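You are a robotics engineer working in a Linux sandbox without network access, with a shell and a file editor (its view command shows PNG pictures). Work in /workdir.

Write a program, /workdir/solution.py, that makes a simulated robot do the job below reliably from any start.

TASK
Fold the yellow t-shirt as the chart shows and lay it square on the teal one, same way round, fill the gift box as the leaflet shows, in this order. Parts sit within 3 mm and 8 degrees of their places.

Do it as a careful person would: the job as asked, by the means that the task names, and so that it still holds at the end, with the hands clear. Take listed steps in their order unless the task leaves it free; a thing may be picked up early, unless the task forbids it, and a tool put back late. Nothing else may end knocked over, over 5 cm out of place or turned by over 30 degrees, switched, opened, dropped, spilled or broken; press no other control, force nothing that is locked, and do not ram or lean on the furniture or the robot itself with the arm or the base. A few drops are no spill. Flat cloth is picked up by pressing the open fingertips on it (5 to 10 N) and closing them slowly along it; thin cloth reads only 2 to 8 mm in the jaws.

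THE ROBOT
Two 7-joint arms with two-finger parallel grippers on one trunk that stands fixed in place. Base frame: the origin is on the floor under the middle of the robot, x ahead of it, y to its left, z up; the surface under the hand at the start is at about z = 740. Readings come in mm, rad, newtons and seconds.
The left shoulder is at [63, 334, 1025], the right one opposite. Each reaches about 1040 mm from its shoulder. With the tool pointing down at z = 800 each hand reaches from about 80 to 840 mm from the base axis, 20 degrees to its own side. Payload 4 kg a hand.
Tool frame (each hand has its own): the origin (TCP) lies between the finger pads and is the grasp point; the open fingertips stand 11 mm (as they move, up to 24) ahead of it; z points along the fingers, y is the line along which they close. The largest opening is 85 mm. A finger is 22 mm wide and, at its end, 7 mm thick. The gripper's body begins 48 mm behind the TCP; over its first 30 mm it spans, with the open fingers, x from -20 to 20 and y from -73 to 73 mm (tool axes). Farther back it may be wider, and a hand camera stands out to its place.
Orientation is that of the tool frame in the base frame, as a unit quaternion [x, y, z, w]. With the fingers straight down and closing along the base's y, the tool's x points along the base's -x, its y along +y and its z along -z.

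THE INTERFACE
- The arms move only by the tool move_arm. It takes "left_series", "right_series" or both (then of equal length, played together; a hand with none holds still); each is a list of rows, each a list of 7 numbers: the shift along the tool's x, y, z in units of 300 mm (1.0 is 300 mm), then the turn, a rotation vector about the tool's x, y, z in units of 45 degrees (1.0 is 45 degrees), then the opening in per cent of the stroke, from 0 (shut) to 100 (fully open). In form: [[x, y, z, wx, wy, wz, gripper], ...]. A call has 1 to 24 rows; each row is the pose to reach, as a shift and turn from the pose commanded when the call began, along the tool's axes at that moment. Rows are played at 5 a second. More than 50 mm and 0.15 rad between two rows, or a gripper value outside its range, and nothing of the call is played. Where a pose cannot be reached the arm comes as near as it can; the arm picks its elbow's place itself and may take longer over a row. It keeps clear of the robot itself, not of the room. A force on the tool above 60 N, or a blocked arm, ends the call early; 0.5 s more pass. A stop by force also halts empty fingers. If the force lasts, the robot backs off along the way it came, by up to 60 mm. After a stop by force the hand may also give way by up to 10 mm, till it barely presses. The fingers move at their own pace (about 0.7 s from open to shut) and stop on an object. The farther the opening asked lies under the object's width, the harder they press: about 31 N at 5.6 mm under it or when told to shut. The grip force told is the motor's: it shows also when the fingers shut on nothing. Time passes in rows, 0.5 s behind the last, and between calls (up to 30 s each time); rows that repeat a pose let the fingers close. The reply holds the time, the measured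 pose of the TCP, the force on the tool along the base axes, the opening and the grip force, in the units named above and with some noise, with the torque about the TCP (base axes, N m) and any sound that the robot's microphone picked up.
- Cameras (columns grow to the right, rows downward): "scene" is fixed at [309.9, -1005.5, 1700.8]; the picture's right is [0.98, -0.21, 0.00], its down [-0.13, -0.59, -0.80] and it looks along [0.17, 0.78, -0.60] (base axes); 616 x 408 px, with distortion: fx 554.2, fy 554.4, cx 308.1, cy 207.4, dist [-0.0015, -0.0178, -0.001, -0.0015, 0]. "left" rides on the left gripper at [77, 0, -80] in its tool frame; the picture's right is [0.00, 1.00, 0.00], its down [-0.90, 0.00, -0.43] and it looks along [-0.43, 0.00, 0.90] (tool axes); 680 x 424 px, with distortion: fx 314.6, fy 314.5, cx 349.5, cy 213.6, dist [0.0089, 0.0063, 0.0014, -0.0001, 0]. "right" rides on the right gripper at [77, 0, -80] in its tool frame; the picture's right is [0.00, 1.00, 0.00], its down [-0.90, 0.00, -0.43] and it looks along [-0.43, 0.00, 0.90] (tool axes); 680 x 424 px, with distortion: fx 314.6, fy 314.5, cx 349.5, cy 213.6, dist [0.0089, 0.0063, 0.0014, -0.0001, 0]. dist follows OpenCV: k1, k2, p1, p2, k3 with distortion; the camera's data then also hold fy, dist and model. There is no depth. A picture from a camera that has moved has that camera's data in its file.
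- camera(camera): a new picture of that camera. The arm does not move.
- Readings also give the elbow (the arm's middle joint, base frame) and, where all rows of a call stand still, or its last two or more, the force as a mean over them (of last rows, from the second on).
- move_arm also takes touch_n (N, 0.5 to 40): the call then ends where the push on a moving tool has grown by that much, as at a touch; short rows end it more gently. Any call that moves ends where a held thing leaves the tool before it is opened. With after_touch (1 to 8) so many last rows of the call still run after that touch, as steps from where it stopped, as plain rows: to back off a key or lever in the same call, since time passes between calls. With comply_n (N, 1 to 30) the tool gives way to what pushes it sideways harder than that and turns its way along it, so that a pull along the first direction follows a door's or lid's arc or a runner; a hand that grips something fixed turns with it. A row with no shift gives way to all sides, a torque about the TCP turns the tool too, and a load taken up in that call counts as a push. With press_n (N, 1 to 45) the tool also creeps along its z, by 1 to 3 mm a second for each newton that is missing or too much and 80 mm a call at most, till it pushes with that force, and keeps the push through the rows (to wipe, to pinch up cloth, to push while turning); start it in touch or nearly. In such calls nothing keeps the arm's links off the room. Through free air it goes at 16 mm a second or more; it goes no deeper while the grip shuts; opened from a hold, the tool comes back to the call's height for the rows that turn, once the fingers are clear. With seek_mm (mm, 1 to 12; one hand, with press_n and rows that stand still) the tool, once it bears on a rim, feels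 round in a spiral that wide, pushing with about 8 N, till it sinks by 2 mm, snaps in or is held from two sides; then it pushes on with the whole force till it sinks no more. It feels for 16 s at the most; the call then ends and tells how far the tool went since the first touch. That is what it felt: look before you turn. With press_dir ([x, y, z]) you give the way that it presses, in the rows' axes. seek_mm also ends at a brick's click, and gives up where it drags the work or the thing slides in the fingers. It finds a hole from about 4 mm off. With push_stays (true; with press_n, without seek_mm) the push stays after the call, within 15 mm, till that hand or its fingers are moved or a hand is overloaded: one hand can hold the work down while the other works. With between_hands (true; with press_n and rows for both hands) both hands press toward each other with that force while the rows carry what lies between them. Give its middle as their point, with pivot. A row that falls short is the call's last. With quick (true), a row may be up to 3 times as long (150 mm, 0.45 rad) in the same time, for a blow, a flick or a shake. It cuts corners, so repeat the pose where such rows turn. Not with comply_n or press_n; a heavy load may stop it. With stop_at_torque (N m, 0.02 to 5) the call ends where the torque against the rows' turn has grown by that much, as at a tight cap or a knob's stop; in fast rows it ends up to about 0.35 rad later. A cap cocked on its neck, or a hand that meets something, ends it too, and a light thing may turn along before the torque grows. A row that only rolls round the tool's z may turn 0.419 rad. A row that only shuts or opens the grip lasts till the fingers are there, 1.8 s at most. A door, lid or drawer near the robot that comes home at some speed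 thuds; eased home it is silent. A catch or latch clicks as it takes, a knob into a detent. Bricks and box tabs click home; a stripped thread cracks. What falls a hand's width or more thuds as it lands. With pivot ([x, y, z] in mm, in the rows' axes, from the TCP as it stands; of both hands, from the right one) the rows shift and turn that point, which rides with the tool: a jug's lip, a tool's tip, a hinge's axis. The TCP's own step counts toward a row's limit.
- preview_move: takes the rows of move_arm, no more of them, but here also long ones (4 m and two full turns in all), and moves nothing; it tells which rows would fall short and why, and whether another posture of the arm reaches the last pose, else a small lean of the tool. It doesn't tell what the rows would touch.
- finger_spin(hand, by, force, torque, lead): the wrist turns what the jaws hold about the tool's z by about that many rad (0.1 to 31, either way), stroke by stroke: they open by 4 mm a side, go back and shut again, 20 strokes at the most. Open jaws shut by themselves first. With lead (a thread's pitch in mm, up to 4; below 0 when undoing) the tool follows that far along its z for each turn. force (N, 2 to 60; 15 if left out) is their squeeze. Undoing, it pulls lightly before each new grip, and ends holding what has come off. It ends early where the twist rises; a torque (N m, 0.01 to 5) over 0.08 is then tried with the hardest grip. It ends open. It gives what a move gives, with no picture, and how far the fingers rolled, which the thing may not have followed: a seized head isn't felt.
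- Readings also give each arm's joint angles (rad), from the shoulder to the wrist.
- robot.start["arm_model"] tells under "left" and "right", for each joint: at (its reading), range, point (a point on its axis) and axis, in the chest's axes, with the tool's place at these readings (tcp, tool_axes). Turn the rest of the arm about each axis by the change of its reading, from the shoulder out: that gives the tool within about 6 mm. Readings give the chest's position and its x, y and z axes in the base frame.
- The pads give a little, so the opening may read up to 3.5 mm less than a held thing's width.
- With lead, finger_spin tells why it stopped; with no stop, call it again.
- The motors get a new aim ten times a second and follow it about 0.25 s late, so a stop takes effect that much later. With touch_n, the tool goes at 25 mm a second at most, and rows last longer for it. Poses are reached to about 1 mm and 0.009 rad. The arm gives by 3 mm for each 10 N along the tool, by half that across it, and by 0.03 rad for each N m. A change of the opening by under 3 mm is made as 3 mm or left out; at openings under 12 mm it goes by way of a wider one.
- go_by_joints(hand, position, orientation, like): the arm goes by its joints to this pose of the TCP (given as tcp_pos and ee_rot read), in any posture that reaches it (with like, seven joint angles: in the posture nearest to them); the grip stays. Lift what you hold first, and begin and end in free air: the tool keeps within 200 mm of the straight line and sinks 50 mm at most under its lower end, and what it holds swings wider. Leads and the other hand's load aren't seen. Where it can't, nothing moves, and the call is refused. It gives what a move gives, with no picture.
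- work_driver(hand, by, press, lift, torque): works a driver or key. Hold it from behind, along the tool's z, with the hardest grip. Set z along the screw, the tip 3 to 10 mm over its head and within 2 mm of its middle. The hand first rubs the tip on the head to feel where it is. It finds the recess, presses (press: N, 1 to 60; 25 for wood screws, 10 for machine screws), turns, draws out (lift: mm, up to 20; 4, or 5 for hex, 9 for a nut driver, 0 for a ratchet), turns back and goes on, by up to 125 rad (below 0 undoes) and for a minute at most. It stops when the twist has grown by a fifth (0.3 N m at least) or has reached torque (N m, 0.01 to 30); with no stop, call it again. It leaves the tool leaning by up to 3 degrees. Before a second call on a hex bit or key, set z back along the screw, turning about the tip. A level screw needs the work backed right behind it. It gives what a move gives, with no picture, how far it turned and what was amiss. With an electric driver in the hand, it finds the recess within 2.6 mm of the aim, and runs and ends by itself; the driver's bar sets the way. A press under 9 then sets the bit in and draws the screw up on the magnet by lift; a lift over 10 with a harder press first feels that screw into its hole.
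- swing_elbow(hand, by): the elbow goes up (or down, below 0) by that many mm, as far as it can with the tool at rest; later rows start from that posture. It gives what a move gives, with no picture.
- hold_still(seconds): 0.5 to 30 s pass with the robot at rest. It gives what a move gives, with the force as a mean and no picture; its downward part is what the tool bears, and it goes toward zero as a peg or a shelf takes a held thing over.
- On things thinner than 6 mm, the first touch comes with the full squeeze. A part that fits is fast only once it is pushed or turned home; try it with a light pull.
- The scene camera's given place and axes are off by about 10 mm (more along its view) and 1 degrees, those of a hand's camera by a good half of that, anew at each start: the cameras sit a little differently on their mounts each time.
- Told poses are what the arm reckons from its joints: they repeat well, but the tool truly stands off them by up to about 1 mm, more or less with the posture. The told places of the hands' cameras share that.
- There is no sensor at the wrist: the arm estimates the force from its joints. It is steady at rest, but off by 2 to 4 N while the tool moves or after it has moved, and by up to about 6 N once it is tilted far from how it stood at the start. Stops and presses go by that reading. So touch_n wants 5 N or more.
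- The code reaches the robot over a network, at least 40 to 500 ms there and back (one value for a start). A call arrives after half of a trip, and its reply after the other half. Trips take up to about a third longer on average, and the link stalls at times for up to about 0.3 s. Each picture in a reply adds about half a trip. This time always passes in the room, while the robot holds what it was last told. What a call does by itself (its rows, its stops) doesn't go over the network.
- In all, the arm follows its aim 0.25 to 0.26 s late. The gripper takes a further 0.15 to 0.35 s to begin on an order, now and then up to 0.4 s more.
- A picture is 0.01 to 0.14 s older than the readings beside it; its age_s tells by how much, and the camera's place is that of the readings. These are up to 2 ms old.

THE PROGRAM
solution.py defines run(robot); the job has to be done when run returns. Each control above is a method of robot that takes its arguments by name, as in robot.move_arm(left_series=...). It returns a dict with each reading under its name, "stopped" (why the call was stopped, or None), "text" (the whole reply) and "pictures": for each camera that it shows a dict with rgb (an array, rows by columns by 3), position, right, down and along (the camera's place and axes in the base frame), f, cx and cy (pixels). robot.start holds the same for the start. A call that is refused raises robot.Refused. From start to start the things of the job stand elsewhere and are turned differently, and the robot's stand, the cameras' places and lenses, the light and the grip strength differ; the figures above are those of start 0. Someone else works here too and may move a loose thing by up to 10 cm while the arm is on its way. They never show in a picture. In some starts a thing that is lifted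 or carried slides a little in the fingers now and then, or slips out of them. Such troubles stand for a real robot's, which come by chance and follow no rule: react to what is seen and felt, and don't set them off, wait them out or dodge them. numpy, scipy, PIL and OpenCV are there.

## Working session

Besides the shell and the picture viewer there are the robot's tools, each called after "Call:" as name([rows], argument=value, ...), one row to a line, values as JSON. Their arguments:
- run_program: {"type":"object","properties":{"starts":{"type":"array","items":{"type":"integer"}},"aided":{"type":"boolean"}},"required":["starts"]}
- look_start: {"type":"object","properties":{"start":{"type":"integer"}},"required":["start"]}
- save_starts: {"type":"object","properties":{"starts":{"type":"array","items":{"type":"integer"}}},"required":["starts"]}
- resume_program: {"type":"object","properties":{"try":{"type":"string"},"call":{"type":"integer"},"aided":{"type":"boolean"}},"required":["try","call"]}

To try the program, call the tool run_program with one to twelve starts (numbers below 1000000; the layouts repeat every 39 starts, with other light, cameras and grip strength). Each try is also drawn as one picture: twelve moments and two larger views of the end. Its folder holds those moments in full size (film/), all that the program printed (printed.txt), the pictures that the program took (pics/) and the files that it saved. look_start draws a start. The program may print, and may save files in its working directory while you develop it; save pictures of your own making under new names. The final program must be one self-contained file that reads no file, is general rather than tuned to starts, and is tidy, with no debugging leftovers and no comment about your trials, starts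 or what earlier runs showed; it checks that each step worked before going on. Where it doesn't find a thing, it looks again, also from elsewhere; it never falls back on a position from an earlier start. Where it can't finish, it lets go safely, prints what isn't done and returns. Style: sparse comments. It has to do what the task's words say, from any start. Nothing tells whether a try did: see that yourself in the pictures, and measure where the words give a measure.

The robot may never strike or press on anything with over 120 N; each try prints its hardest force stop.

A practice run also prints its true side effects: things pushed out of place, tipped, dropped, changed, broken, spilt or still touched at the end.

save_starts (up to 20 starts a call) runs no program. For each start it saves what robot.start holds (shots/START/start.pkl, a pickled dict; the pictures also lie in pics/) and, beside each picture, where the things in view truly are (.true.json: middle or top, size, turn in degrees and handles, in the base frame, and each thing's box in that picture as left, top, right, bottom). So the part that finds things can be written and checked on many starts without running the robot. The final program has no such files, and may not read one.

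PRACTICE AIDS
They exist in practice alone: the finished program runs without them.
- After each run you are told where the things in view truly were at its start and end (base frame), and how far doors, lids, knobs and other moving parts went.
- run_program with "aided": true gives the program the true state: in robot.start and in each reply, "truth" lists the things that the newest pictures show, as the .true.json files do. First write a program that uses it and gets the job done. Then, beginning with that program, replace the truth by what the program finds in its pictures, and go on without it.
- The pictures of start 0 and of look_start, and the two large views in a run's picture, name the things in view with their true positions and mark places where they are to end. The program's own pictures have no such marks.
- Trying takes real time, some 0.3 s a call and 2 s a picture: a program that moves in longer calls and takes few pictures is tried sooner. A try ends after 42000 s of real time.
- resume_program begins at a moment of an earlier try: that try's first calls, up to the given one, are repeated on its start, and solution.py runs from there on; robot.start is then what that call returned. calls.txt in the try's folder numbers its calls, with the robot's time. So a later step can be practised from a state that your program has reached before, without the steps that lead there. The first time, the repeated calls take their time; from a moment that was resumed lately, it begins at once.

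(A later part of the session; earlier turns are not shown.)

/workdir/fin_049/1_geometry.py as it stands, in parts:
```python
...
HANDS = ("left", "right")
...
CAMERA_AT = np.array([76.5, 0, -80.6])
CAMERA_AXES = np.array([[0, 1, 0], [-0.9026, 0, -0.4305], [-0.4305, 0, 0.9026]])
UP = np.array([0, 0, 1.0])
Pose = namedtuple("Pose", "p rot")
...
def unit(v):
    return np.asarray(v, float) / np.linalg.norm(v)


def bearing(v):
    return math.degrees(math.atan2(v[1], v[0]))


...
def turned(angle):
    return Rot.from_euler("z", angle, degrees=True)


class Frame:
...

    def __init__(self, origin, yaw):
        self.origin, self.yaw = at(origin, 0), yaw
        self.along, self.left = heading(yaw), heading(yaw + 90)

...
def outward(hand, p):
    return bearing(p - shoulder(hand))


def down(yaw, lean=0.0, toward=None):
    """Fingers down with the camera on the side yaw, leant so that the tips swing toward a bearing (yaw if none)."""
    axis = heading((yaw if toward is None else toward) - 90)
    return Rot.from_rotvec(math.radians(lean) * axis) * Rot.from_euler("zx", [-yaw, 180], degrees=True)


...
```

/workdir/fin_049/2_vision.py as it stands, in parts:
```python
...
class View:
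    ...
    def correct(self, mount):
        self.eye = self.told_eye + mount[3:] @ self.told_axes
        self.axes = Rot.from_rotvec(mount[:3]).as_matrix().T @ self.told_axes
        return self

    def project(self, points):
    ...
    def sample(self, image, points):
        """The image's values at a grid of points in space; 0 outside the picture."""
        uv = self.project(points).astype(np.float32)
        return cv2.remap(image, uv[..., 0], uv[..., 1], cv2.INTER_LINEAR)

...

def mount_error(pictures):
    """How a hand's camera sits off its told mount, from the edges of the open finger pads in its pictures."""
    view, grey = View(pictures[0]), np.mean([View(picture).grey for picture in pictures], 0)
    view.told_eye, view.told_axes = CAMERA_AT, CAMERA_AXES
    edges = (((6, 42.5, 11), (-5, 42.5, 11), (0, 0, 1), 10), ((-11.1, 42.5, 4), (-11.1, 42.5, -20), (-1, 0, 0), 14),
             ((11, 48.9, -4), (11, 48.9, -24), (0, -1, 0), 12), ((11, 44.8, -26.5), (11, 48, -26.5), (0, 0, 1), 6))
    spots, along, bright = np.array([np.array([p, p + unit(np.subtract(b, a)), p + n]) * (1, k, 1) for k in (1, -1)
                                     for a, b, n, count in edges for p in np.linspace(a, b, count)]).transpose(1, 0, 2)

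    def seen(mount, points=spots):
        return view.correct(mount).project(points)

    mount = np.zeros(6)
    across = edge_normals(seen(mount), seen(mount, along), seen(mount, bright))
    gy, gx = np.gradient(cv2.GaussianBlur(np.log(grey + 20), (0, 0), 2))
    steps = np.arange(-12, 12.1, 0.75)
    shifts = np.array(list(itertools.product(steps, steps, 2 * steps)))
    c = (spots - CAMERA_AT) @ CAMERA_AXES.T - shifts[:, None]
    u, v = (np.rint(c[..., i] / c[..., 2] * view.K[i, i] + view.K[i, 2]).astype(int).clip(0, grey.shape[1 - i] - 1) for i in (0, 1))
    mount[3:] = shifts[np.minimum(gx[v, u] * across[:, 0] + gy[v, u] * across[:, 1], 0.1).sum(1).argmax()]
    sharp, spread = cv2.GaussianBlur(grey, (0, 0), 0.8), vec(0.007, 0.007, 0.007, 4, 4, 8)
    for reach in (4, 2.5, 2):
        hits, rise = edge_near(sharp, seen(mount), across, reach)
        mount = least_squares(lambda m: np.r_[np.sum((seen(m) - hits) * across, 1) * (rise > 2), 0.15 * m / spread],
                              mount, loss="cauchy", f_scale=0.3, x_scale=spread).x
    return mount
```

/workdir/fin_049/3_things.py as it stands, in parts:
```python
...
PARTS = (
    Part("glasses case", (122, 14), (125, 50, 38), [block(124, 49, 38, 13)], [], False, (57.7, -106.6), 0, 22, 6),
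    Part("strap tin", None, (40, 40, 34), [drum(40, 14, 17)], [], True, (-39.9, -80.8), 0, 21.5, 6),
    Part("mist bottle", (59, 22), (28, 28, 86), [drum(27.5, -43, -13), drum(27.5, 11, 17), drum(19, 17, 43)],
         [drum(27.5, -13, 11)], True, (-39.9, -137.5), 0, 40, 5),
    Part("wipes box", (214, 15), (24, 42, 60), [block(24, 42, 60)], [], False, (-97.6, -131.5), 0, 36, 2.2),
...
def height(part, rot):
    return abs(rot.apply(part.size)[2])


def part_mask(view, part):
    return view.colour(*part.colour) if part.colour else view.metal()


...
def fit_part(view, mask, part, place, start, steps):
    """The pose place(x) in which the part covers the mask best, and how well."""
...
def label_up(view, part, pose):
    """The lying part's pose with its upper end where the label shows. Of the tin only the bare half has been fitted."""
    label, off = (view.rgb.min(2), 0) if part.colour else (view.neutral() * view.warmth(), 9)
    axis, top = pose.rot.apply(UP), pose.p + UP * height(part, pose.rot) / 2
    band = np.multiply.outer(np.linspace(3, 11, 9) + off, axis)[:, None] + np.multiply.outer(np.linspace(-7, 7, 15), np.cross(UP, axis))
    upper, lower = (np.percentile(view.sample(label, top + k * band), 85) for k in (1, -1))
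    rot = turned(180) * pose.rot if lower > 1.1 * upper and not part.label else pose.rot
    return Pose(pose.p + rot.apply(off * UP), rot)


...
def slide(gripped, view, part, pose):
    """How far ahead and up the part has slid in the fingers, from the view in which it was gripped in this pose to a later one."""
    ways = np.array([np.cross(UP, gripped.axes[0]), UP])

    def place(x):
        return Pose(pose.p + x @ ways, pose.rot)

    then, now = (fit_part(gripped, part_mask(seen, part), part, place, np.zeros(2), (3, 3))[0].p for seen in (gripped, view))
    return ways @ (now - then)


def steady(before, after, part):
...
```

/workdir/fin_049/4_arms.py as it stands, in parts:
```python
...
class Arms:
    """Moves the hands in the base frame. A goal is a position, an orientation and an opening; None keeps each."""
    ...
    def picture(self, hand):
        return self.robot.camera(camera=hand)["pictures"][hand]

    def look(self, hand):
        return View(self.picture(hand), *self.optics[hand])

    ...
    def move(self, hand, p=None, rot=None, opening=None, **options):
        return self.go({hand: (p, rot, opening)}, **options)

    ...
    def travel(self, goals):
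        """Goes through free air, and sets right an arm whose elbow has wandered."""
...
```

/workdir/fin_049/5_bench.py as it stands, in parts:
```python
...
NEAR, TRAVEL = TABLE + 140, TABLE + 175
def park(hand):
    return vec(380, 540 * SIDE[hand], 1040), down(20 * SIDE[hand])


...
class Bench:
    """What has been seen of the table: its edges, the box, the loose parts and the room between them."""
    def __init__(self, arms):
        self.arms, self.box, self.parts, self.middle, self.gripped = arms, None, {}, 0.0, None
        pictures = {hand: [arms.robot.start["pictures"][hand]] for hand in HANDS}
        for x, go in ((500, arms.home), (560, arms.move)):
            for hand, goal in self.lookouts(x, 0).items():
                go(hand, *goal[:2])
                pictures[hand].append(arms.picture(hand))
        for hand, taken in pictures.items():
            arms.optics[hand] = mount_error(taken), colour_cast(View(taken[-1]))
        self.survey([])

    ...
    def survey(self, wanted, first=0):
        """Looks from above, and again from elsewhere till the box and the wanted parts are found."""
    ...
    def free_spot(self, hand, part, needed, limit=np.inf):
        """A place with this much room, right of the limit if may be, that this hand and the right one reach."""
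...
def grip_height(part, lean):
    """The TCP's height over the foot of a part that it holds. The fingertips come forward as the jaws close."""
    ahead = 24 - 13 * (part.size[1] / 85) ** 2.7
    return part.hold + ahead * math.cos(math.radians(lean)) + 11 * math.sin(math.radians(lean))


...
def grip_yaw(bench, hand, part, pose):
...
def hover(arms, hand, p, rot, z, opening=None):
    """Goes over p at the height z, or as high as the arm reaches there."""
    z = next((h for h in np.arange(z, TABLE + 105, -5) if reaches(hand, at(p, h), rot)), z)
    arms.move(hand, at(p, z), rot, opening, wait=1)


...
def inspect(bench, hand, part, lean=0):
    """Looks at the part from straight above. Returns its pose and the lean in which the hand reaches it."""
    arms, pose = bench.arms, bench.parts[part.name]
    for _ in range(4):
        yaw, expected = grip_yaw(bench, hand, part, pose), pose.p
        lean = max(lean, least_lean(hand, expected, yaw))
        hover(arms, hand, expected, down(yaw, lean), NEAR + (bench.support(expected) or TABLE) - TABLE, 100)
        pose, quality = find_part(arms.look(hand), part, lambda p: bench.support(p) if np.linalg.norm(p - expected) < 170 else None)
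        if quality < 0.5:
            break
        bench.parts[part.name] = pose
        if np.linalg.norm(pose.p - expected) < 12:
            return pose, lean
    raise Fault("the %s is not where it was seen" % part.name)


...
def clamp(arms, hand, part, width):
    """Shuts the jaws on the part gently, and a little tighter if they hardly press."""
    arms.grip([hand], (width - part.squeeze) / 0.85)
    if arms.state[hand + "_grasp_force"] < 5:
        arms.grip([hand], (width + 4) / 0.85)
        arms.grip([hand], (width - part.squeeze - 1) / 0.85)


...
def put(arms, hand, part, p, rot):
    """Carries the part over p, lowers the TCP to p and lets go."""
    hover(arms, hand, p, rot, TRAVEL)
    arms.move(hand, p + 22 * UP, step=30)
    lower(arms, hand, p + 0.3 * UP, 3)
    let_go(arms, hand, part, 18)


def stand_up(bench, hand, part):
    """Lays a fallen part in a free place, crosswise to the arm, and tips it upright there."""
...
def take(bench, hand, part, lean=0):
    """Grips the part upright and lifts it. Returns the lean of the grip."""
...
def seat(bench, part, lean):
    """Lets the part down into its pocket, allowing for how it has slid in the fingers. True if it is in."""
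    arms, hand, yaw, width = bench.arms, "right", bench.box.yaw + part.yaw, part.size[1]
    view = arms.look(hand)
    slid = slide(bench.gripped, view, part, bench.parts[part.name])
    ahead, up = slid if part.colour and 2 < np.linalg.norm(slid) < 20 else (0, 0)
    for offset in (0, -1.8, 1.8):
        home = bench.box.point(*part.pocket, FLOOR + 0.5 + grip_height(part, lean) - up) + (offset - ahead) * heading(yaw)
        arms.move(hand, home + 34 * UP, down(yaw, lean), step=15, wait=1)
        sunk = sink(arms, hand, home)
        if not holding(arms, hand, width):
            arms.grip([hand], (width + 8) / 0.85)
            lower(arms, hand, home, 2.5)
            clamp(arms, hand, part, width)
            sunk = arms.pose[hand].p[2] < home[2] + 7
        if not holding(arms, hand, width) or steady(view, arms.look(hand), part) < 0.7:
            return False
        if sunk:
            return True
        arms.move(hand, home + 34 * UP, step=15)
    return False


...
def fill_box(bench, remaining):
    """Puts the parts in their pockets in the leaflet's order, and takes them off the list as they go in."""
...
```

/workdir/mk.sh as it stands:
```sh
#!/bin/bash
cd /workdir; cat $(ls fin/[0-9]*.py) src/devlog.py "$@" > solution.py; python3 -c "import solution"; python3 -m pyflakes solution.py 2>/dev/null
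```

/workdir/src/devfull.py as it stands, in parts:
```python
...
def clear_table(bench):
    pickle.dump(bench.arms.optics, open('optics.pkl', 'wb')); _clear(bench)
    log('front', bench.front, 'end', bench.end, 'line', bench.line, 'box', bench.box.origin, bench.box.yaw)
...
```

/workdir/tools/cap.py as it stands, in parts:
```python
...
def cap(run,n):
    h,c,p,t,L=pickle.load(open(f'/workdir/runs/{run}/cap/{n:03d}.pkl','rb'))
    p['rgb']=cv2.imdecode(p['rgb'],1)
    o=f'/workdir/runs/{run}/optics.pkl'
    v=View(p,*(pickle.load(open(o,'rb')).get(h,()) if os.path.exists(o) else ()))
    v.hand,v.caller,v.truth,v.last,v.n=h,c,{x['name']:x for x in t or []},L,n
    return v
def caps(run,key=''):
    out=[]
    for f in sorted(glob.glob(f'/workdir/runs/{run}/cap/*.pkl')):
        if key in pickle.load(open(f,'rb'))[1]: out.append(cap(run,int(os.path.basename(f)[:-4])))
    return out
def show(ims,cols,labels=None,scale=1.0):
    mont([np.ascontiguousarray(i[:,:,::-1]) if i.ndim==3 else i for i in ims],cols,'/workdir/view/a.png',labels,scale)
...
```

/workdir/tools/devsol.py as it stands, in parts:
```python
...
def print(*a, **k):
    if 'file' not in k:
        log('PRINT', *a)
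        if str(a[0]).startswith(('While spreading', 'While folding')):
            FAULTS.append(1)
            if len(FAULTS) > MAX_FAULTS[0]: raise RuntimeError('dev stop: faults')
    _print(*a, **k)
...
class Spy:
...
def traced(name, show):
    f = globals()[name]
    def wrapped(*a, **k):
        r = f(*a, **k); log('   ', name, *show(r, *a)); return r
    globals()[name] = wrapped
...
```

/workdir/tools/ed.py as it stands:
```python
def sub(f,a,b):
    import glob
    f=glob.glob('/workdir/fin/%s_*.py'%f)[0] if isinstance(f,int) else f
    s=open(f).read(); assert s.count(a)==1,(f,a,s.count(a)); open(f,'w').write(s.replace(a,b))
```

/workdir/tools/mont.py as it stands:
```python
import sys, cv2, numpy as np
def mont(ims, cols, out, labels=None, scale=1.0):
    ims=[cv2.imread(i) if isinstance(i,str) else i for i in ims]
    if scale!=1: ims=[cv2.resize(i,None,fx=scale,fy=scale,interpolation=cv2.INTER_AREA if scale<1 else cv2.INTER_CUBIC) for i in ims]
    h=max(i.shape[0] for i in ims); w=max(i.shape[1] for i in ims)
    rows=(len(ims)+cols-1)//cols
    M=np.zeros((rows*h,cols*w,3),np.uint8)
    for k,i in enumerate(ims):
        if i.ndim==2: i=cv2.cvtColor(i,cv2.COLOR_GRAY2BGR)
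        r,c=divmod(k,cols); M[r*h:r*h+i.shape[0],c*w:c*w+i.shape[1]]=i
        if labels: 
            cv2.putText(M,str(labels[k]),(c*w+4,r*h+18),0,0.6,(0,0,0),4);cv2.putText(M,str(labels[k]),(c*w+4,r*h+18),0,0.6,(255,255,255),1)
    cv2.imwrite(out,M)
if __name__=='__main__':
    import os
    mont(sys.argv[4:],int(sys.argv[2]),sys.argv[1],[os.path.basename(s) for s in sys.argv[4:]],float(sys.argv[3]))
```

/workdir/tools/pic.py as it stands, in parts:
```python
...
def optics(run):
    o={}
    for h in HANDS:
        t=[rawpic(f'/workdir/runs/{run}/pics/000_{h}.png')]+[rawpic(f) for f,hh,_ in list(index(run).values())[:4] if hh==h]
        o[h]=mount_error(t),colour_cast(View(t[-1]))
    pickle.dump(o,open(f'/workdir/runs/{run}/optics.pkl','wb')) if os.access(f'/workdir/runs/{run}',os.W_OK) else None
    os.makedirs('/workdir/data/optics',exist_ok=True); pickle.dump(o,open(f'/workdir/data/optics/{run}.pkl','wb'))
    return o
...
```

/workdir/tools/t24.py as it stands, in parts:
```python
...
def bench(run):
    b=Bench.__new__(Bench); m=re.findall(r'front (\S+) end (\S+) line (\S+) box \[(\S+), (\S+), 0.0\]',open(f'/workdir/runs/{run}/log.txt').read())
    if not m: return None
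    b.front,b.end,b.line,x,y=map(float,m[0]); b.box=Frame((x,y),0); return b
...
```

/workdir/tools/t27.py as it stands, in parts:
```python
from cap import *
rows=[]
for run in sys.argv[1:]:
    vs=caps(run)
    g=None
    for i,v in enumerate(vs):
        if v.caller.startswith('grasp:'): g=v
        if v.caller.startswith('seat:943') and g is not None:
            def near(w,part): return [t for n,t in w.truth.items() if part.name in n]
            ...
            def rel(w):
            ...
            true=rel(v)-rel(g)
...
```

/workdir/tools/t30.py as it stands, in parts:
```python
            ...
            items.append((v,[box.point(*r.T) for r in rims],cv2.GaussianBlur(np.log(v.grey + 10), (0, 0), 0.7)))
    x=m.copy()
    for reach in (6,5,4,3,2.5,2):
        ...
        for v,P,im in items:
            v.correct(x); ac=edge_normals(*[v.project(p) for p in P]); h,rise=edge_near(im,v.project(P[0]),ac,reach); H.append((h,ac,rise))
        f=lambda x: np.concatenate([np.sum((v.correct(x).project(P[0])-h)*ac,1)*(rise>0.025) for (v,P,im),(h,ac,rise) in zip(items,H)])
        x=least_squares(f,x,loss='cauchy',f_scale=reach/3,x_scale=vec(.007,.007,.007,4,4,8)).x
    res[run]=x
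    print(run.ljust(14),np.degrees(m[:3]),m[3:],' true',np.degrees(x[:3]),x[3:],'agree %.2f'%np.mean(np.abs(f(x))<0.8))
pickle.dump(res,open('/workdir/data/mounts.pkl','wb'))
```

```bash
cd /workdir/tools && ls ../shots | tr '\n' ' '; rm -f ../view/a.png; python3 - <<'E'
import sys; sys.argv=['x']
from cap import *
M=pickle.load(open('/workdir/data/mounts.pkl','rb'))
edges = (((6, 42.5, 11), (-5, 42.5, 11), (0, 0, 1), 10), ((-11.1, 42.5, 4), (-11.1, 42.5, -20), (-1, 0, 0), 14),
             ((11, 48.9, -4), (11, 48.9, -24), (0, -1, 0), 12), ((11, 44.8, -26.5), (11, 48, -26.5), (0, 0, 1), 6))
spots, along, bright = np.array([np.array([p, p + unit(np.subtract(b, a)), p + n]) * (1, k, 1) for k in (1, -1)
                                     for a, b, n, count in edges for p in np.linspace(a, b, count)]).transpose(1, 0, 2)
ims=[]
for run in ('049_start1020','049_start1035'):
    v=[v for v in caps(run,'__init__') if v.hand=='right'][0]
    m=pickle.load(open(f'/workdir/runs/{run}/optics.pkl','rb'))['right'][0]
    v.told_eye, v.told_axes = CAMERA_AT, CAMERA_AXES
    im=cv2.resize(np.clip(v.rgb*1.5,0,255).astype(np.uint8),None,fx=6,fy=6,interpolation=cv2.INTER_CUBIC)
    for mm,c in ((m,(255,0,0)),(M[run],(255,255,0))):
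        for u in v.correct(mm).project(spots): cv2.circle(im,tuple(np.rint(((u+.5)*6-.5)).astype(int).tolist()),2,c,-1)
    u=v.project(spots)
    for half in (u[:42],u[42:]):
        c=(half.mean(0)*6).astype(int); ims.append(im[c[1]-380:c[1]+380,c[0]-380:c[0]+380])
show(ims,2)
E
```

```text
0 1 10 11 12 13 14 15 16 17 18 19 2 20 21 22 23 24 25 26 27 28 29 3 30 31 32 33 34 35 36 37 38 4 5 6 7 8 9 
```

View /workdir/view/a.png

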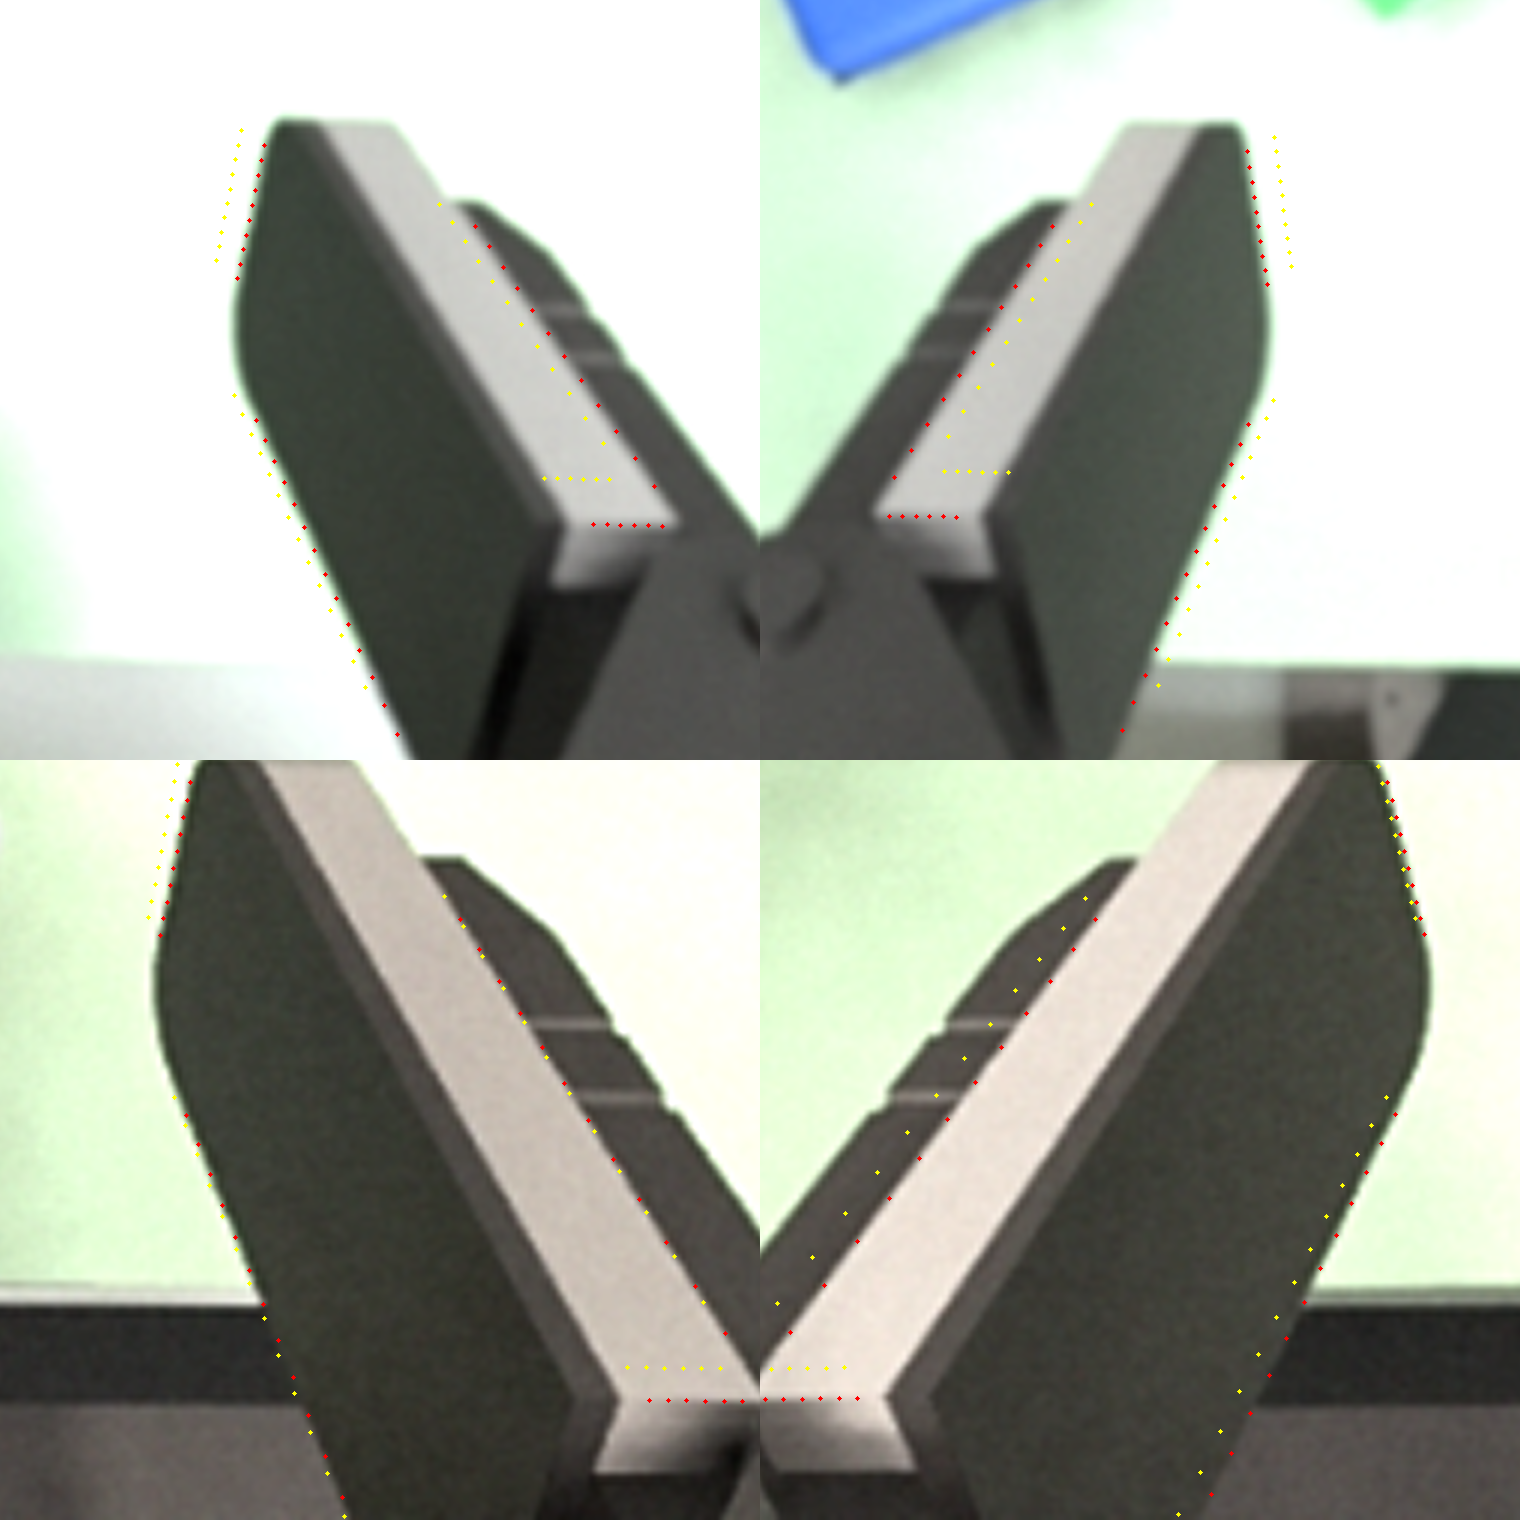

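```bash
cd /workdir/tools && ls ../runs/049_start1020/pics | head -5; cat ../runs/049_start1020/pics/000_right.json | head -c 900; echo; cat ../runs/049_start1035/pics/000_right.json | head -c 900; echo; head -c 600 ../runs/049_start1020/calls.txt; head -12 ../runs/049_start1020/log.txt | cut -c1-220; cat ../src/devlog.py | head -70
```

```text
000_left.json
000_left.png
000_right.json
000_right.png
000_scene.json
{"position": [429.5, -202.5, 1071.5], "right": [0.0014, 1.0, 0.0], "down": [0.9019, -0.0012, 0.4319], "along": [0.4319, -0.0006, -0.9019], "f": 314.6, "cx": 349.5, "cy": 213.6, "fy": 314.5, "dist": [0.0089, 0.0063, 0.0014, -0.0001, 0], "model": "radial", "age_s": 0.032}
{"position": [389.9, -278.6, 1122.9], "right": [0.0006, 1.0, 0.0034], "down": [0.902, -0.0021, 0.4317], "along": [0.4317, 0.0027, -0.902], "f": 314.6, "cx": 349.5, "cy": 213.6, "fy": 314.5, "dist": [0.0089, 0.0063, 0.0014, -0.0001, 0], "model": "radial", "age_s": 0.037}
1 10.4 s go_by_joints
2 10.4 s camera
3 19.8 s go_by_joints
4 19.9 s camera
5 21.0 s move_arm
6 21.0 s camera
7 22.1 s move_arm
8 22.1 s camera
9 23.7 s move_arm
10 23.8 s camera
11 23.9 s camera
12 25.7 s move_arm
13 25.8 s camera
14 25.9 s camera
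15 31.1 s move_arm
16 35.0 s move_arm
17 35.1 s camera
18 36.2 s move_arm
19 38.4 s move_arm
20 40.3 s move_arm
21 40.4 s camera
22 41.8 s move_arm
23 46.7 s move_arm
24 48.3 s move_arm
25 50.5 s move_arm
26 51.6 s move_arm
27 52.6 s move_arm
28 53.8 s move_arm
29 54.6 s move_arm
30 58.1 s move_arm
31 58.2 s camera
32 58.4 s camera
33 62.3 s move_ar1 t10 r8 go_b home:613<__init__:661 | l [469.8, 164.5, 1273.1] F[2, 0, 1] w85.2 g0 e1445
2 t10 r9 came __init__:662<run:1739 left
3 t20 r17 go_b home:613<__init__:661 | r [470.3, -164.8, 1272.7] F[-2, 2, -2] w85.2 g0 e1445
4 t20 r18 came __init__:662<run:1739 right
5 t21 r19 move __init__:661<run:1739 | l [520.4, 165.5, 1276.4] F[0, -1, 2] w85.2 g0 e1435
6 t21 r19 came __init__:662<run:1739 left
7 t22 r20 move __init__:661<run:1739 | r [520.5, -164.9, 1276.5] F[-3, 2, 0] w85.2 g0 e1435
8 t22 r21 came __init__:662<run:1739 right
    mount_error [0.1, -0.0, -0.5] [-1.3, 1.1, 2.6]
    mount_error [0.1, -0.7, -0.7] [-3.2, 3.9, -12.5]
9 t24 r23 move travel:621<survey:683 | l [520.1, 165.3, 1276.3] F[0, -2, 1] w85.2 g0 e1435 | r [520.3, -165.0, 1276.0] F[-2, 2, 0] w85.2 g0 e1436
10 t24 r23 came survey:684<__init__:665 left


# ---- development logging ----
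import time, pickle, os
T0 = time.time()
SAVED = []
def log(*a):
    with open('log.txt', 'a') as f:
        print(*[np.round(x, 1).tolist() if isinstance(x, np.ndarray) else round(float(x), 2) if isinstance(x, (float, np.floating)) else x for x in a], file=f)
_print = print
def print(*a, **k):
    if 'file' not in k:
        log('PRINT', *a)
        if str(a[0]).startswith(('While spreading', 'While folding')):
            FAULTS.append(1)
            if len(FAULTS) > MAX_FAULTS[0]: raise RuntimeError('dev stop: faults')
    _print(*a, **k)
FAULTS = []; MAX_FAULTS = [2]; MAX_TIME = [4000]
def caller():
    import sys
    f = sys._getframe(2); out = []
    while f and len(out) < 2:
        if f.f_code.co_name not in ('go', 'move', 'shift', 'grip', 'look', 'wrapped', '<listcomp>', '<dictcomp>', 'play', 'picture'): out.append('%s:%d' % (f.f_code.co_name, f.f_lineno))
        f = f.f_back
    return '<'.join(out)
LAST = {}; CALLS = [0]; TRUTH = {}
class Spy:
    def __init__(self, robot):
        self.robot, self.start, self.Refused = robot, robot.start, robot.Refused
        for t in robot.start.get('truth', []): TRUTH[t['name']] = t
    def __getattr__(self, name):
        def wrapped(**k):
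            if time.time() - T0 > MAX_TIME[0]: raise RuntimeError('dev stop: time')
            try:
                r = getattr(self.robot, name)(**k)
            except self.Refused as e:
                log('REFUSED', name, caller(), str(e)[:200]); raise
            CALLS[0] += 1
            LAST.update({x: r[x] for x in r if x.startswith(('left_', 'right_', 'time_s'))})
            for t in r.get('truth', []): TRUTH[t['name']] = t
            if name == 'preview_move':
                log(CALLS[0], 'preview', r['text'][:160].replace('\n', ' ')); return r
            s = '%d t%.0f r%.0f %s %s' % (CALLS[0], LAST.get('time_s', 0), time.time() - T0, name[:4], caller())
            if name == 'camera':
                p = dict(r['pictures'][k['camera']]); p['rgb'] = cv2.imencode('.png', p['rgb'])[1]
                os.makedirs('cap', exist_ok=True)
                pickle.dump((k['camera'], caller(), p, r.get('truth'), dict(LAST)), open('cap/%03d.pkl' % CALLS[0], 'wb'))
                log(s, k['camera']); return r
            for h in HANDS:
                if h + '_series' in k or k.get('hand') == h:
                    s += ' | %s %s F%s w%.1f g%.0f' % (h[0], np.round(r[h + '_tcp_pos'], 1).tolist(), np.round(r[h + '_contact_force']).astype(int).tolist(), r[h + '_gripper_width'], r[h + '_grasp_force'])
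                    s += ' e%.0f' % r[h + '_elbow'][2]
                    if r[h + '_elbow'][2] < 1000: s += ' !!LOW'
            extra = [l for l in r['text'].split('\n') if l and not l.startswith(('left_', 'right_', 'time_s', 'chest', 'left joints', 'right joints'))]
            if r['stopped'] or 'out of reach' in r['text'] or 'seek_mm' in k or 'sound' in r['text']: s += ' !! %s' % ' / '.join(extra)[:400]
            log(s)
            return r
        return wrapped
def traced(name, show):
    f = globals()[name]
    def wrapped(*a, **k):
        r = f(*a, **k); log('   ', name, *show(r, *a)); return r
    globals()[name] = wrapped
def _true(part):
    t = [t for n, t in TRUTH.items() if part.name in n]
    return np.array(t[0]['centre']) if t else np.zeros(3)
traced('find_part', lambda r, v, part, *a: (part.name, r[0] and r[0].p, 'err', r[0] and r[0].p - _true(part), r[0] and standing(r[0]), r[1]))
traced('fit_box', lambda r, *a: (r[0].origin, r[0].yaw, r[1]))
traced('find_box', lambda r, *a: (r.origin, r.yaw) if r else (None,))
traced('mount_error', lambda r, *a: (np.degrees(r[:3]), r[3:]))
```

Call:
save_starts(starts=[1020,1035])

```text
shots/1020: start.pkl, pics/000_scene.true.json, pics/000_right.true.json, pics/000_left.true.json
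shots/1035: start.pkl, pics/000_scene.true.json, pics/000_right.true.json, pics/000_left.true.json
```

```bash
cd /workdir/tools && python3 - <<'E'
import sys; sys.argv=['x']
from cap import *
np.set_printoptions(precision=2)
for n in (0,1,2,3,1020,1035):
    s=pickle.load(open(f'/workdir/shots/{n}/start.pkl','rb'))
    for h in HANDS:
        R=Rot.from_quat(s[h+'_ee_rot']); p=s['pictures'][h]
        print(n,h,R.inv().apply(np.array(p['position'])-s[h+'_tcp_pos']),R.inv().apply(p['along'])*100,p['f'],p['cx'],p['cy'],s.get('chest position'))
E
sed -e 's/x=m.copy()/x=np.r_[m,0]/; s/v.correct(x)/cor(v,x)/g; s/x_scale=vec(.007,.007,.007,4,4,8)/x_scale=vec(.007,.007,.007,4,4,8,1)/; s/mounts.pkl/mounts7.pkl/' t30.py | sed '4i def cor(v,x):\n    v.K[0,0]=314.6*(1+x[6]/100); v.K[1,1]=314.5*(1+x[6]/100); return v.correct(x[:6])' > t31.py; python3 t31.py $(cd ../runs; ls -d 042_* 049_*)
```

```text
0 left [ 77.2   1.3 -80.3] [-42.85   0.1   90.35] 314.6 349.5 213.6 [0.0, 0.2, 1024.9]
0 right [ 76.4   -0.45 -80.2 ] [-42.97   0.19  90.3 ] 314.6 349.5 213.6 [0.0, 0.2, 1024.9]
1 left [ 76.8   1.4 -80.2] [-43.     0.03  90.29] 314.6 349.5 213.6 [0.2, -0.1, 1024.7]
1 right [ 76.54  -0.1  -80.55] [-42.93   0.01  90.32] 314.6 349.5 213.6 [0.2, -0.1, 1024.7]
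2 left [ 76.8   1.2 -80.2] [-43.18  -0.03  90.19] 314.6 349.5 213.6 [-0.0, -0.0, 1024.7]
2 right [ 76.34  -0.44 -80.55] [-43.12  -0.11  90.23] 314.6 349.5 213.6 [-0.0, -0.0, 1024.7]
3 left [ 76.74   1.31 -80.25] [-42.96   0.11  90.3 ] 314.6 349.5 213.6 [0.1, 0.1, 1024.8]
3 right [ 76.44  -0.25 -80.55] [-43.02   0.2   90.28] 314.6 349.5 213.6 [0.1, 0.1, 1024.8]
1020 left [ 76.84   1.4  -80.45] [-43.02  -0.11  90.27] 314.6 349.5 213.6 [0.0, -0.1, 1025.0]
1020 right [ 74.85  -0.5  -76.85] [-43.01  -0.06  90.28] 314.6 349.5 213.6 [0.0, -0.1, 1025.0]
1035 left [ 77.     1.29 -80.1 ] [-43.15   0.25  90.21] 314.6 349.5 213.6 [-0.0, -0.1, 1025.0]
1035 right [ 76.44  -0.39 -80.65] [-42.99   0.18  90.29] 314.6 349.5 213.6 [-0.0, -0.1, 1025.0]
042_start112   [-0.24 -0.1  -0.56] [-0.01 -4.02  3.54]  true [-0.03 -0.18 -0.53] [-0.22 -3.5   2.51 -0.06] agree 0.86
042_start79    [-0.05  0.93 -0.21] [ 4.01 -0.1  -3.08]  true [ 0.33  0.9  -0.07] [ 3.67  0.94 -1.78 -1.25] agree 0.85
042_start81    [ 0.49  0.5  -0.36] [-2.35 -2.58 14.09]  true [ 0.89  0.55 -0.36] [-3.01 -1.09 15.09 -1.22] agree 0.80
042_start88    [-0.09  0.1  -0.41] [-3.6  -0.95  1.17]  true [ 0.14  0.05 -0.24] [-3.32 -0.12  1.1  -0.23] agree 0.85
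042_start91    [-0.17 -0.06 -0.57] [ 2.61 -4.45 -0.75]  true [ 0.14  0.09 -0.55] [ 1.   -3.69 -0.31 -1.03] agree 0.78
042_start94    [-0.34  0.02  0.15] [ 0.19 -2.54 11.32]  true [-0.17 -0.07  0.2 ] [ 0.59 -2.17 12.69 -0.49] agree 0.85
049_start1020  [ 0.13 -0.69 -0.7 ] [ -3.23   3.89 -12.54]  true [ 0.57 -0.64 -0.73] [ -3.63   5.12 -17.24  -0.23] agree 0.72
049_start1022  [-0.05 -0.25 -0.17] [-2.42 -0.28 10.18]  true [ 0.26 -0.1  -0.47] [-2.87  1.22 12.45 -1.3 ] agree 0.74
049_start1031  [-0.2   0.08  0.5 ] [-6.22 -3.18 -0.49]  true [-0.01  0.01  0.42] [-6.55 -2.41 -1.16 -0.02] agree 0.77
049_start1035  [ 0.13 -0.4   0.14] [ 3.93 -3.95  9.75]  true [ 0.27 -0.43  0.21] [ 4.6  -2.83 10.03 -0.32] agree 0.83
049_start29    [ 0.36  0.83 -0.3 ] [3.1  2.67 5.29]  true [ 0.62  0.62 -0.27] [ 3.87  3.83  6.41 -0.74] agree 0.85
049_start46    [0.09 0.33 0.42] [-0.22 -7.74  7.  ]  true [0.3  0.3  0.37] [-0.52 -6.91  8.29 -1.04] agree 0.76
049_start62    [-0.3   0.45 -0.21] [ 5.77 -1.72  2.07]  true [-0.03  0.35 -0.19] [ 5.68 -0.62  2.65 -0.79] agree 0.83
049_start88    [-0.09  0.09 -0.4 ] [-3.56 -0.95  1.18]  true [ 0.21  0.05 -0.26] [-3.38  0.14  1.26 -0.38] agree 0.78
```

Call:
save_starts(starts=[2000,2001,2002,2003,2004,2005,2006,2007,2008,2009,2010,2011,2012,2013,2014,2015,2016,2017,2018,2019])

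```text
shots/2000: start.pkl, pics/000_scene.true.json, pics/000_right.true.json, pics/000_left.true.json
shots/2001: start.pkl, pics/000_scene.true.json, pics/000_right.true.json, pics/000_left.true.json
shots/2002: start.pkl, pics/000_scene.true.json, pics/000_right.true.json, pics/000_left.true.json
shots/2003: start.pkl, pics/000_scene.true.json, pics/000_right.true.json, pics/000_left.true.json
shots/2004: start.pkl, pics/000_scene.true.json, pics/000_right.true.json, pics/000_left.true.json
shots/2005: start.pkl, pics/000_scene.true.json, pics/000_right.true.json, pics/000_left.true.json
shots/2006: start.pkl, pics/000_scene.true.json, pics/000_right.true.json, pics/000_left.true.json
shots/2007: start.pkl, pics/000_scene.true.json, pics/000_right.true.json, pics/000_left.true.json
shots/2008: start.pkl, pics/000_scene.true.json, pics/000_right.true.json, pics/000_left.true.json
shots/2009: start.pkl, pics/000_scene.true.json, pics/000_right.true.json, pics/000_left.true.json
shots/2010: start.pkl, pics/000_scene.true.json, pics/000_right.true.json, pics/000_left.true.json
shots/2011: start.pkl, pics/000_scene.true.json, pics/000_right.true.json, pics/000_left.true.json
shots/2012: start.pkl, pics/000_scene.true.json, pics/000_right.true.json, pics/000_left.true.json
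shots/2013: start.pkl, pics/000_scene.true.json, pics/000_right.true.json, pics/000_left.true.json
shots/2014: start.pkl, pics/000_scene.true.json, pics/000_right.true.json, pics/000_left.true.json
shots/2015: start.pkl, pics/000_scene.true.json, pics/000_right.true.json, pics/000_left.true.json
shots/2016: start.pkl, pics/000_scene.true.json, pics/000_right.true.json, pics/000_left.true.json
shots/2017: start.pkl, pics/000_scene.true.json, pics/000_right.true.json, pics/000_left.true.json
shots/2018: start.pkl, pics/000_scene.true.json, pics/000_right.true.json, pics/000_left.true.json
shots/2019: start.pkl, pics/000_scene.true.json, pics/000_right.true.json, pics/000_left.true.json
```

```bash
cd /workdir/tools && python3 - <<'E'
import sys; sys.argv=['x']
from cap import *
np.set_printoptions(precision=2)
for h in HANDS:
    A=[];N=[]
    for d in sorted(glob.glob('/workdir/shots/*')):
        s=pickle.load(open(d+'/start.pkl','rb'))
        R=Rot.from_quat(s[h+'_ee_rot']); p=s['pictures'][h]
        ax=R.inv().apply([p['right'],p['down'],p['along']])
        A.append(np.r_[R.inv().apply(np.array(p['position'])-s[h+'_tcp_pos']),np.degrees(Rot.from_matrix(ax@CAMERA_AXES.T).as_rotvec()),p['f']]); N.append(d[15:])
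    A=np.array(A); m=np.median(A,0); print(h,m,A.std(0))
    for n,a in zip(N,A):
        if (np.abs(a-m)>(.5,.5,.5,.25,.25,.25,.1)).any(): print('  ',n,a)
v=cap('049_start1020',4); print(v.last.keys())
E
```

```text
left [ 76.9    1.3  -80.2   -0.02  -0.01   0.   314.6 ] [0.17 0.15 0.16 0.06 0.06 0.06 0.  ]
right [ 76.5   -0.25 -80.45  -0.01  -0.01   0.   314.6 ] [0.36 0.17 0.6  0.05 0.06 0.06 0.  ]
   1020 [ 74.85  -0.5  -76.85  -0.02   0.03  -0.07 314.6 ]
   14 [ 77.2   -0.24 -80.     0.03  -0.01   0.04 314.6 ]
   2010 [ 77.8   -0.36 -79.5    0.02   0.09   0.03 314.6 ]
   23 [ 75.14  -0.05 -77.75  -0.07  -0.03   0.01 314.6 ]
dict_keys(['time_s', 'left_tcp_pos', 'left_ee_rot', 'left_contact_force', 'left_torque', 'left_gripper_width', 'left_grasp_force', 'left_joint angles', 'left_elbow', 'right_tcp_pos', 'right_ee_rot', 'right_contact_force', 'right_torque', 'right_gripper_width', 'right_grasp_force', 'right_joint angles', 'right_elbow'])
```

```bash
cd /workdir && python3 - <<'E'
exec(open('/workdir/tools/ed.py').read())
sub(2,'''def mount_error(pictures):
    """How a hand's camera sits off its told mount, from the edges of the open finger pads in its pictures."""''',
'''def mount_error(pictures, pose):
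    """How a hand's camera sits off its told mount, from the edges of the open finger pads. pose goes with the first picture."""''')
sub(2,"view.told_eye, view.told_axes = CAMERA_AT, CAMERA_AXES","view.told_eye, view.told_axes = pose.rot.inv().apply(view.told_eye - pose.p), CAMERA_AXES")
sub(2,"c = (spots - CAMERA_AT) @ CAMERA_AXES.T","c = (spots - view.told_eye) @ CAMERA_AXES.T")
sub(5,'''        pictures = {hand: [arms.robot.start["pictures"][hand]] for hand in HANDS}''','''        pictures, start = {hand: [arms.robot.start["pictures"][hand]] for hand in HANDS}, dict(arms.pose)''')
sub(5,"mount_error(taken), colour_cast","mount_error(taken, start[hand]), colour_cast")
sub(3,'''    axis, top = pose.rot.apply(UP), pose.p + UP * height(part, pose.rot) / 2
    band = np.multiply.outer(np.linspace(3, 11, 9) + off, axis)[:, None] + np.multiply.outer(np.linspace(-7, 7, 15), np.cross(UP, axis))
    upper, lower = (np.percentile(view.sample(label, top + k * band), 85) for k in (1, -1))''',
'''    face, across, axis = pose.rot.as_matrix().T
    middle = pose.p + face * np.sign(face @ (view.eye - pose.p)) * part.size[0] / 2
    band = np.multiply.outer(np.linspace(3, 11, 9) + off, axis)[:, None] + np.multiply.outer(np.linspace(-7, 7, 15), across)
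    upper, lower = (np.percentile(view.sample(label, middle + k * band), 85) for k in (1, -1))''')
sub(3,'''    then, now = (fit_part(gripped, part_mask(seen, part), part, place, np.zeros(2), (3, 3))[0].p for seen in (gripped, view))
    return ways @ (now - then)''',
'''    then, now = (fit_part(gripped, part_mask(seen, part), part, place, np.zeros(2), (3, 3))[0].p for seen in (gripped, view))
    # A change of light mimics a small slide along the line of sight.
    size, across = np.linalg.norm([now - then, np.cross(now - then, unit(gripped.eye - pose.p))], axis=1)
    return ways @ (now - then) * (size < 20 and (size > 6 or across > 1.2))''')
sub(5,'''    slid = slide(bench.gripped, view, part, bench.parts[part.name])
    ahead, up = slid if part.colour and 2 < np.linalg.norm(slid) < 20 else (0, 0)
''','''    ahead, up = slide(bench.gripped, view, part, bench.parts[part.name])
''')
sub(5,'''    arms, pose = bench.arms, bench.parts[part.name]
    foot = bearing(-pose.rot.apply(UP))
''','''    arms, pose = bench.arms, bench.parts[part.name]
    if height(part, pose.rot) > part.size[0] + 1:  # its label shows only from the side
        hover(arms, hand, pose.p, down(grip_yaw(bench, hand, part, Pose(pose.p, turned(90) * pose.rot))), NEAR)
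        pose = label_up(arms.look(hand), part, pose)
    foot = bearing(-pose.rot.apply(UP))
''')
E
cd tools; python3 t27.py $(cd ../runs; ls -d 049_*) | sort -k3,3 -s | cut -c1-70
```

```text
start1020 105 glasse true [-0.2  0.1] est [-0.  0.] [-0.  0.] perp 0.0
start1022 105 glasse true [ 5.9 -5.3] est [ 5.2 -5. ] [ 5.4 -4.1] perp
start1031 100 glasse true [-1.5 -2.8] est [-2.4 -5.5] [-1.9 -4.3] perp
start1031 135 glasse true [-0.4  0.8] est [-0. -0.] [0. 0.] perp 0.0 i
start1035 76 glasse true [3.6 1. ] est [2.8 0.7] [2.9 0.9] perp 1.8 io
start29 87 glasse true [0.3 0.3] est [-0. -0.] [-0. -0.] perp 0.0 iou 
start46 77 glasse true [-2.   3.2] est [-3.   2.8] [-2.2  3.3] perp -4
start62 75 glasse true [-3.8 -1.4] est [-4.9 -2. ] [-5.  -0.9] perp -2
start88 77 glasse true [-5.1 -4.6] est [-5.8 -5.3] [-5.6 -4.2] perp -1
start1020 216 mist b true [-5.  0.] est [-6.6 -3.8] [-7.  -4.4] perp -
start1022 301 mist b true [-0.2 -0.6] est [ 0. -0.] [ 0. -0.] perp 0.0
start1031 261 mist b true [0.1 0. ] est [0. 0.] [ 0. -0.] perp 0.0 iou
start1035 171 mist b true [-3.5 -0.3] est [-2.3  2.8] [-2.1  3.1] perp
start29 228 mist b true [-3.5 -0.8] est [-3.5 -0.7] [-3.4 -0. ] perp -
start46 292 mist b true [ 0.3 -0.2] est [0. 0.] [0. 0.] perp 0.0 iou 0
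start62 182 mist b true [ 2.8 -0.1] est [ 3.4 -0.5] [ 3.4 -0.6] perp 3
start88 248 mist b true [-0.6  0.4] est [0. 0.] [ 0. -0.] perp 0.0 iou
start1020 139 strap  true [6.2 2.4] est [5.2 1.6] [8.9 7.6] perp 3.2 i
start1020 184 strap  true [-0.1  0.6] est [-0. -0.] [0. 0.] perp 0.0 i
start1022 137 strap  true [-1.8  2.4] est [-3.2  1.2] [-0.4  3.5] perp
start1031 173 strap  true [6.4 0. ] est [ 3.3 -2.9] [4.8 1.4] perp 4.3
start1031 219 strap  true [0.1 0.5] est [-0. -0.] [0. 0.] perp 0.0 iou
start1035 108 strap  true [-6.7  1.4] est [-7.6  1. ] [-5.8  2.2] perp
start1035 139 strap  true [ 0.4 -0.4] est [0. 0.] [0. 0.] perp 0.0 iou
start29 151 strap  true [7.  0.8] est [ 4.7 -0.5] [6.3 1. ] perp 4.0 i
start29 196 strap  true [ 0.5 -0.3] est [-0. -0.] [ 0. -0.] perp 0.0 i
start46 126 strap  true [-5.8  1. ] est [-5.4  1.1] [-3.8  2.5] perp -
start46 181 strap  true [ 0.1 -0.1] est [-0. -0.] [ 0. -0.] perp 0.0 i
start62 149 strap  true [-0.2  0.1] est [0. 0.] [0. 0.] perp 0.0 iou 0
start88 111 strap  true [-3.1  1.7] est [-3.4  2.3] [-2.3  2.9] perp -
start1020 426 sun st true [ 2.1 -0.6] est [ 2.2 -2. ] [ 1.6 -2.9] perp
start1022 436 sun st true [ 0.9 -0.2] est [-0. -0.] [-0. -0.] perp 0.0
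start1031 364 sun st true [ 4.3 -2.5] est [ 4.1 -3.3] [ 3.7 -3.6] perp
start1035 322 sun st true [-0.3 -5.3] est [ 0.  -5.7] [-0.4 -5.8] perp
start29 297 sun st true [ 2.4 -5. ] est [ 2.2 -5.5] [ 1.9 -5.7] perp 5
start46 360 sun st true [ 5.1 -0.3] est [ 3.7 -1.2] [ 3.1 -1.6] perp 3
start62 294 sun st true [-4.7  1.6] est [-5.6  1.6] [-5.8  1.5] perp -
start88 410 sun st true [-2.7 -3.4] est [-4.7 -3.8] [-4.6 -3.8] perp -
start1020 272 wipes  true [3.  4.7] est [0. 0.] [0. 0.] perp 0.0 iou 0
start1020 305 wipes  true [0.5 0.4] est [-0. -0.] [-0. -0.] perp 0.0 i
start1020 393 wipes  true [-0.5 -0.5] est [-0. -0.] [-0. -0.] perp 0.0
start1022 337 wipes  true [ 2.7 -2.7] est [ 1.2 -3.9] [ 2.3 -3. ] perp
start1031 298 wipes  true [ 7.2 -3.4] est [ 4.7 -5.4] [ 5.1 -5. ] perp
start1031 331 wipes  true [-0.3  0.3] est [-0. -0.] [-0. -0.] perp 0.0
start1035 250 wipes  true [ 5.7 -5.2] est [ 3.1 -6.3] [ 3.7 -5.8] perp
start29 264 wipes  true [6.8 4.3] est [3.9 2.7] [4.  2.8] perp 1.5 iou
start46 326 wipes  true [6.  2.4] est [4.  1.1] [4.7 1.6] perp 2.5 iou
start62 214 wipes  true [-3.7 -0.4] est [-5.6 -1.7] [-5.3 -1.4] perp -
start88 350 wipes  true [-0.6 -0.3] est [-0. -0.] [-0. -0.] perp 0.0 i
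```

```bash
cd /workdir && cat > src/d50.py <<'E'


def run(robot):
    arms = Arms(Spy(robot))
    bench = Bench(arms)
    clear_table(bench)
    part, hand = PARTS[3], 'right'
    def tilt():
        bench.survey(PARTS)
        return [t['tilt'] for n, t in TRUTH.items() if part.name in n]
    for turn in (0, 180):
        lean = take(bench, hand, part)
        spot = bench.free_spot(hand, part, 170)
        out = outward(hand, spot)
        put(arms, hand, part, spot + grip_height(part, lean) * UP, down(out, lean))
        yaw = out + 90 - turn
        hover(arms, hand, spot, down(yaw, -35), NEAR, 60)
        arms.move(hand, spot + 56 * UP, step=15)
        clamp(arms, hand, part, 24)
        hover(arms, hand, *arms.pose[hand], TRAVEL)
        put(arms, hand, part, spot + 25 * UP, down(yaw, 55))
        print('laid', tilt())
        arms.travel({'left': park('left')})
        inspect(bench, hand, part)
        stand_up(bench, hand, part)
        print('stood', tilt())
    traced('slide', lambda r, *a: (r,)); traced('steady', lambda r, *a: (r,))
    remaining = list(PARTS)
    fill_box(bench, remaining)
    print('remaining', [p.name for p in remaining])
    bench.survey([])
    print([(t['foot_top_z'][0], t.get('tilt')) for part in PARTS for n, t in TRUTH.items() if part.name in n])
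E
./mk.sh src/devfull.py src/d50.py; cat src/d47.py src/devres.py
```

```text
def run(robot):
    arms, bench = resumed(robot, '046_start1031')
    bench.middle = -30
    bench.survey(PARTS)
    part = PARTS[3]
    arms.travel({'left': park('left')})
    inspect(bench, 'right', part)
    log('room', finger_room(bench, 'right', part), bench.box.origin, bench.box.yaw)
    def lower(arms, hand, p, step, force=7):
        r = arms.move(hand, p, step=step, touch_n=force); arms.look(hand); return r
    globals()['lower'] = lower
    stand_up(bench, 'right', part)


def resumed(robot, run_name):
    arms = Arms(Spy(robot))
    arms.opening = {h: 0 if arms.width(h) < 9 else min(arms.width(h) / 0.85, 100) for h in HANDS}
    arms.optics = pickle.load(open(('/workdir/runs/%s/optics.pkl' if os.path.exists('/workdir/runs/%s/optics.pkl' % run_name) else '/workdir/data/optics/%s.pkl') % run_name, 'rb'))
    bench = Bench.__new__(Bench)
    bench.arms, bench.box, bench.parts, bench.middle = arms, None, {}, 0.0
    return arms, bench
def restore(bench, run_name):
    import re
    m = re.findall(r'front (\S+) end (\S+) line (\S+) box \[(\S+), (\S+), 0.0\] (\S+)', open('/workdir/runs/%s/log.txt' % run_name).read())[0]
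    bench.front, bench.end, bench.line, x, y, yaw = map(float, m); bench.box = Frame((x, y), yaw); bench.middle = y + 50
```

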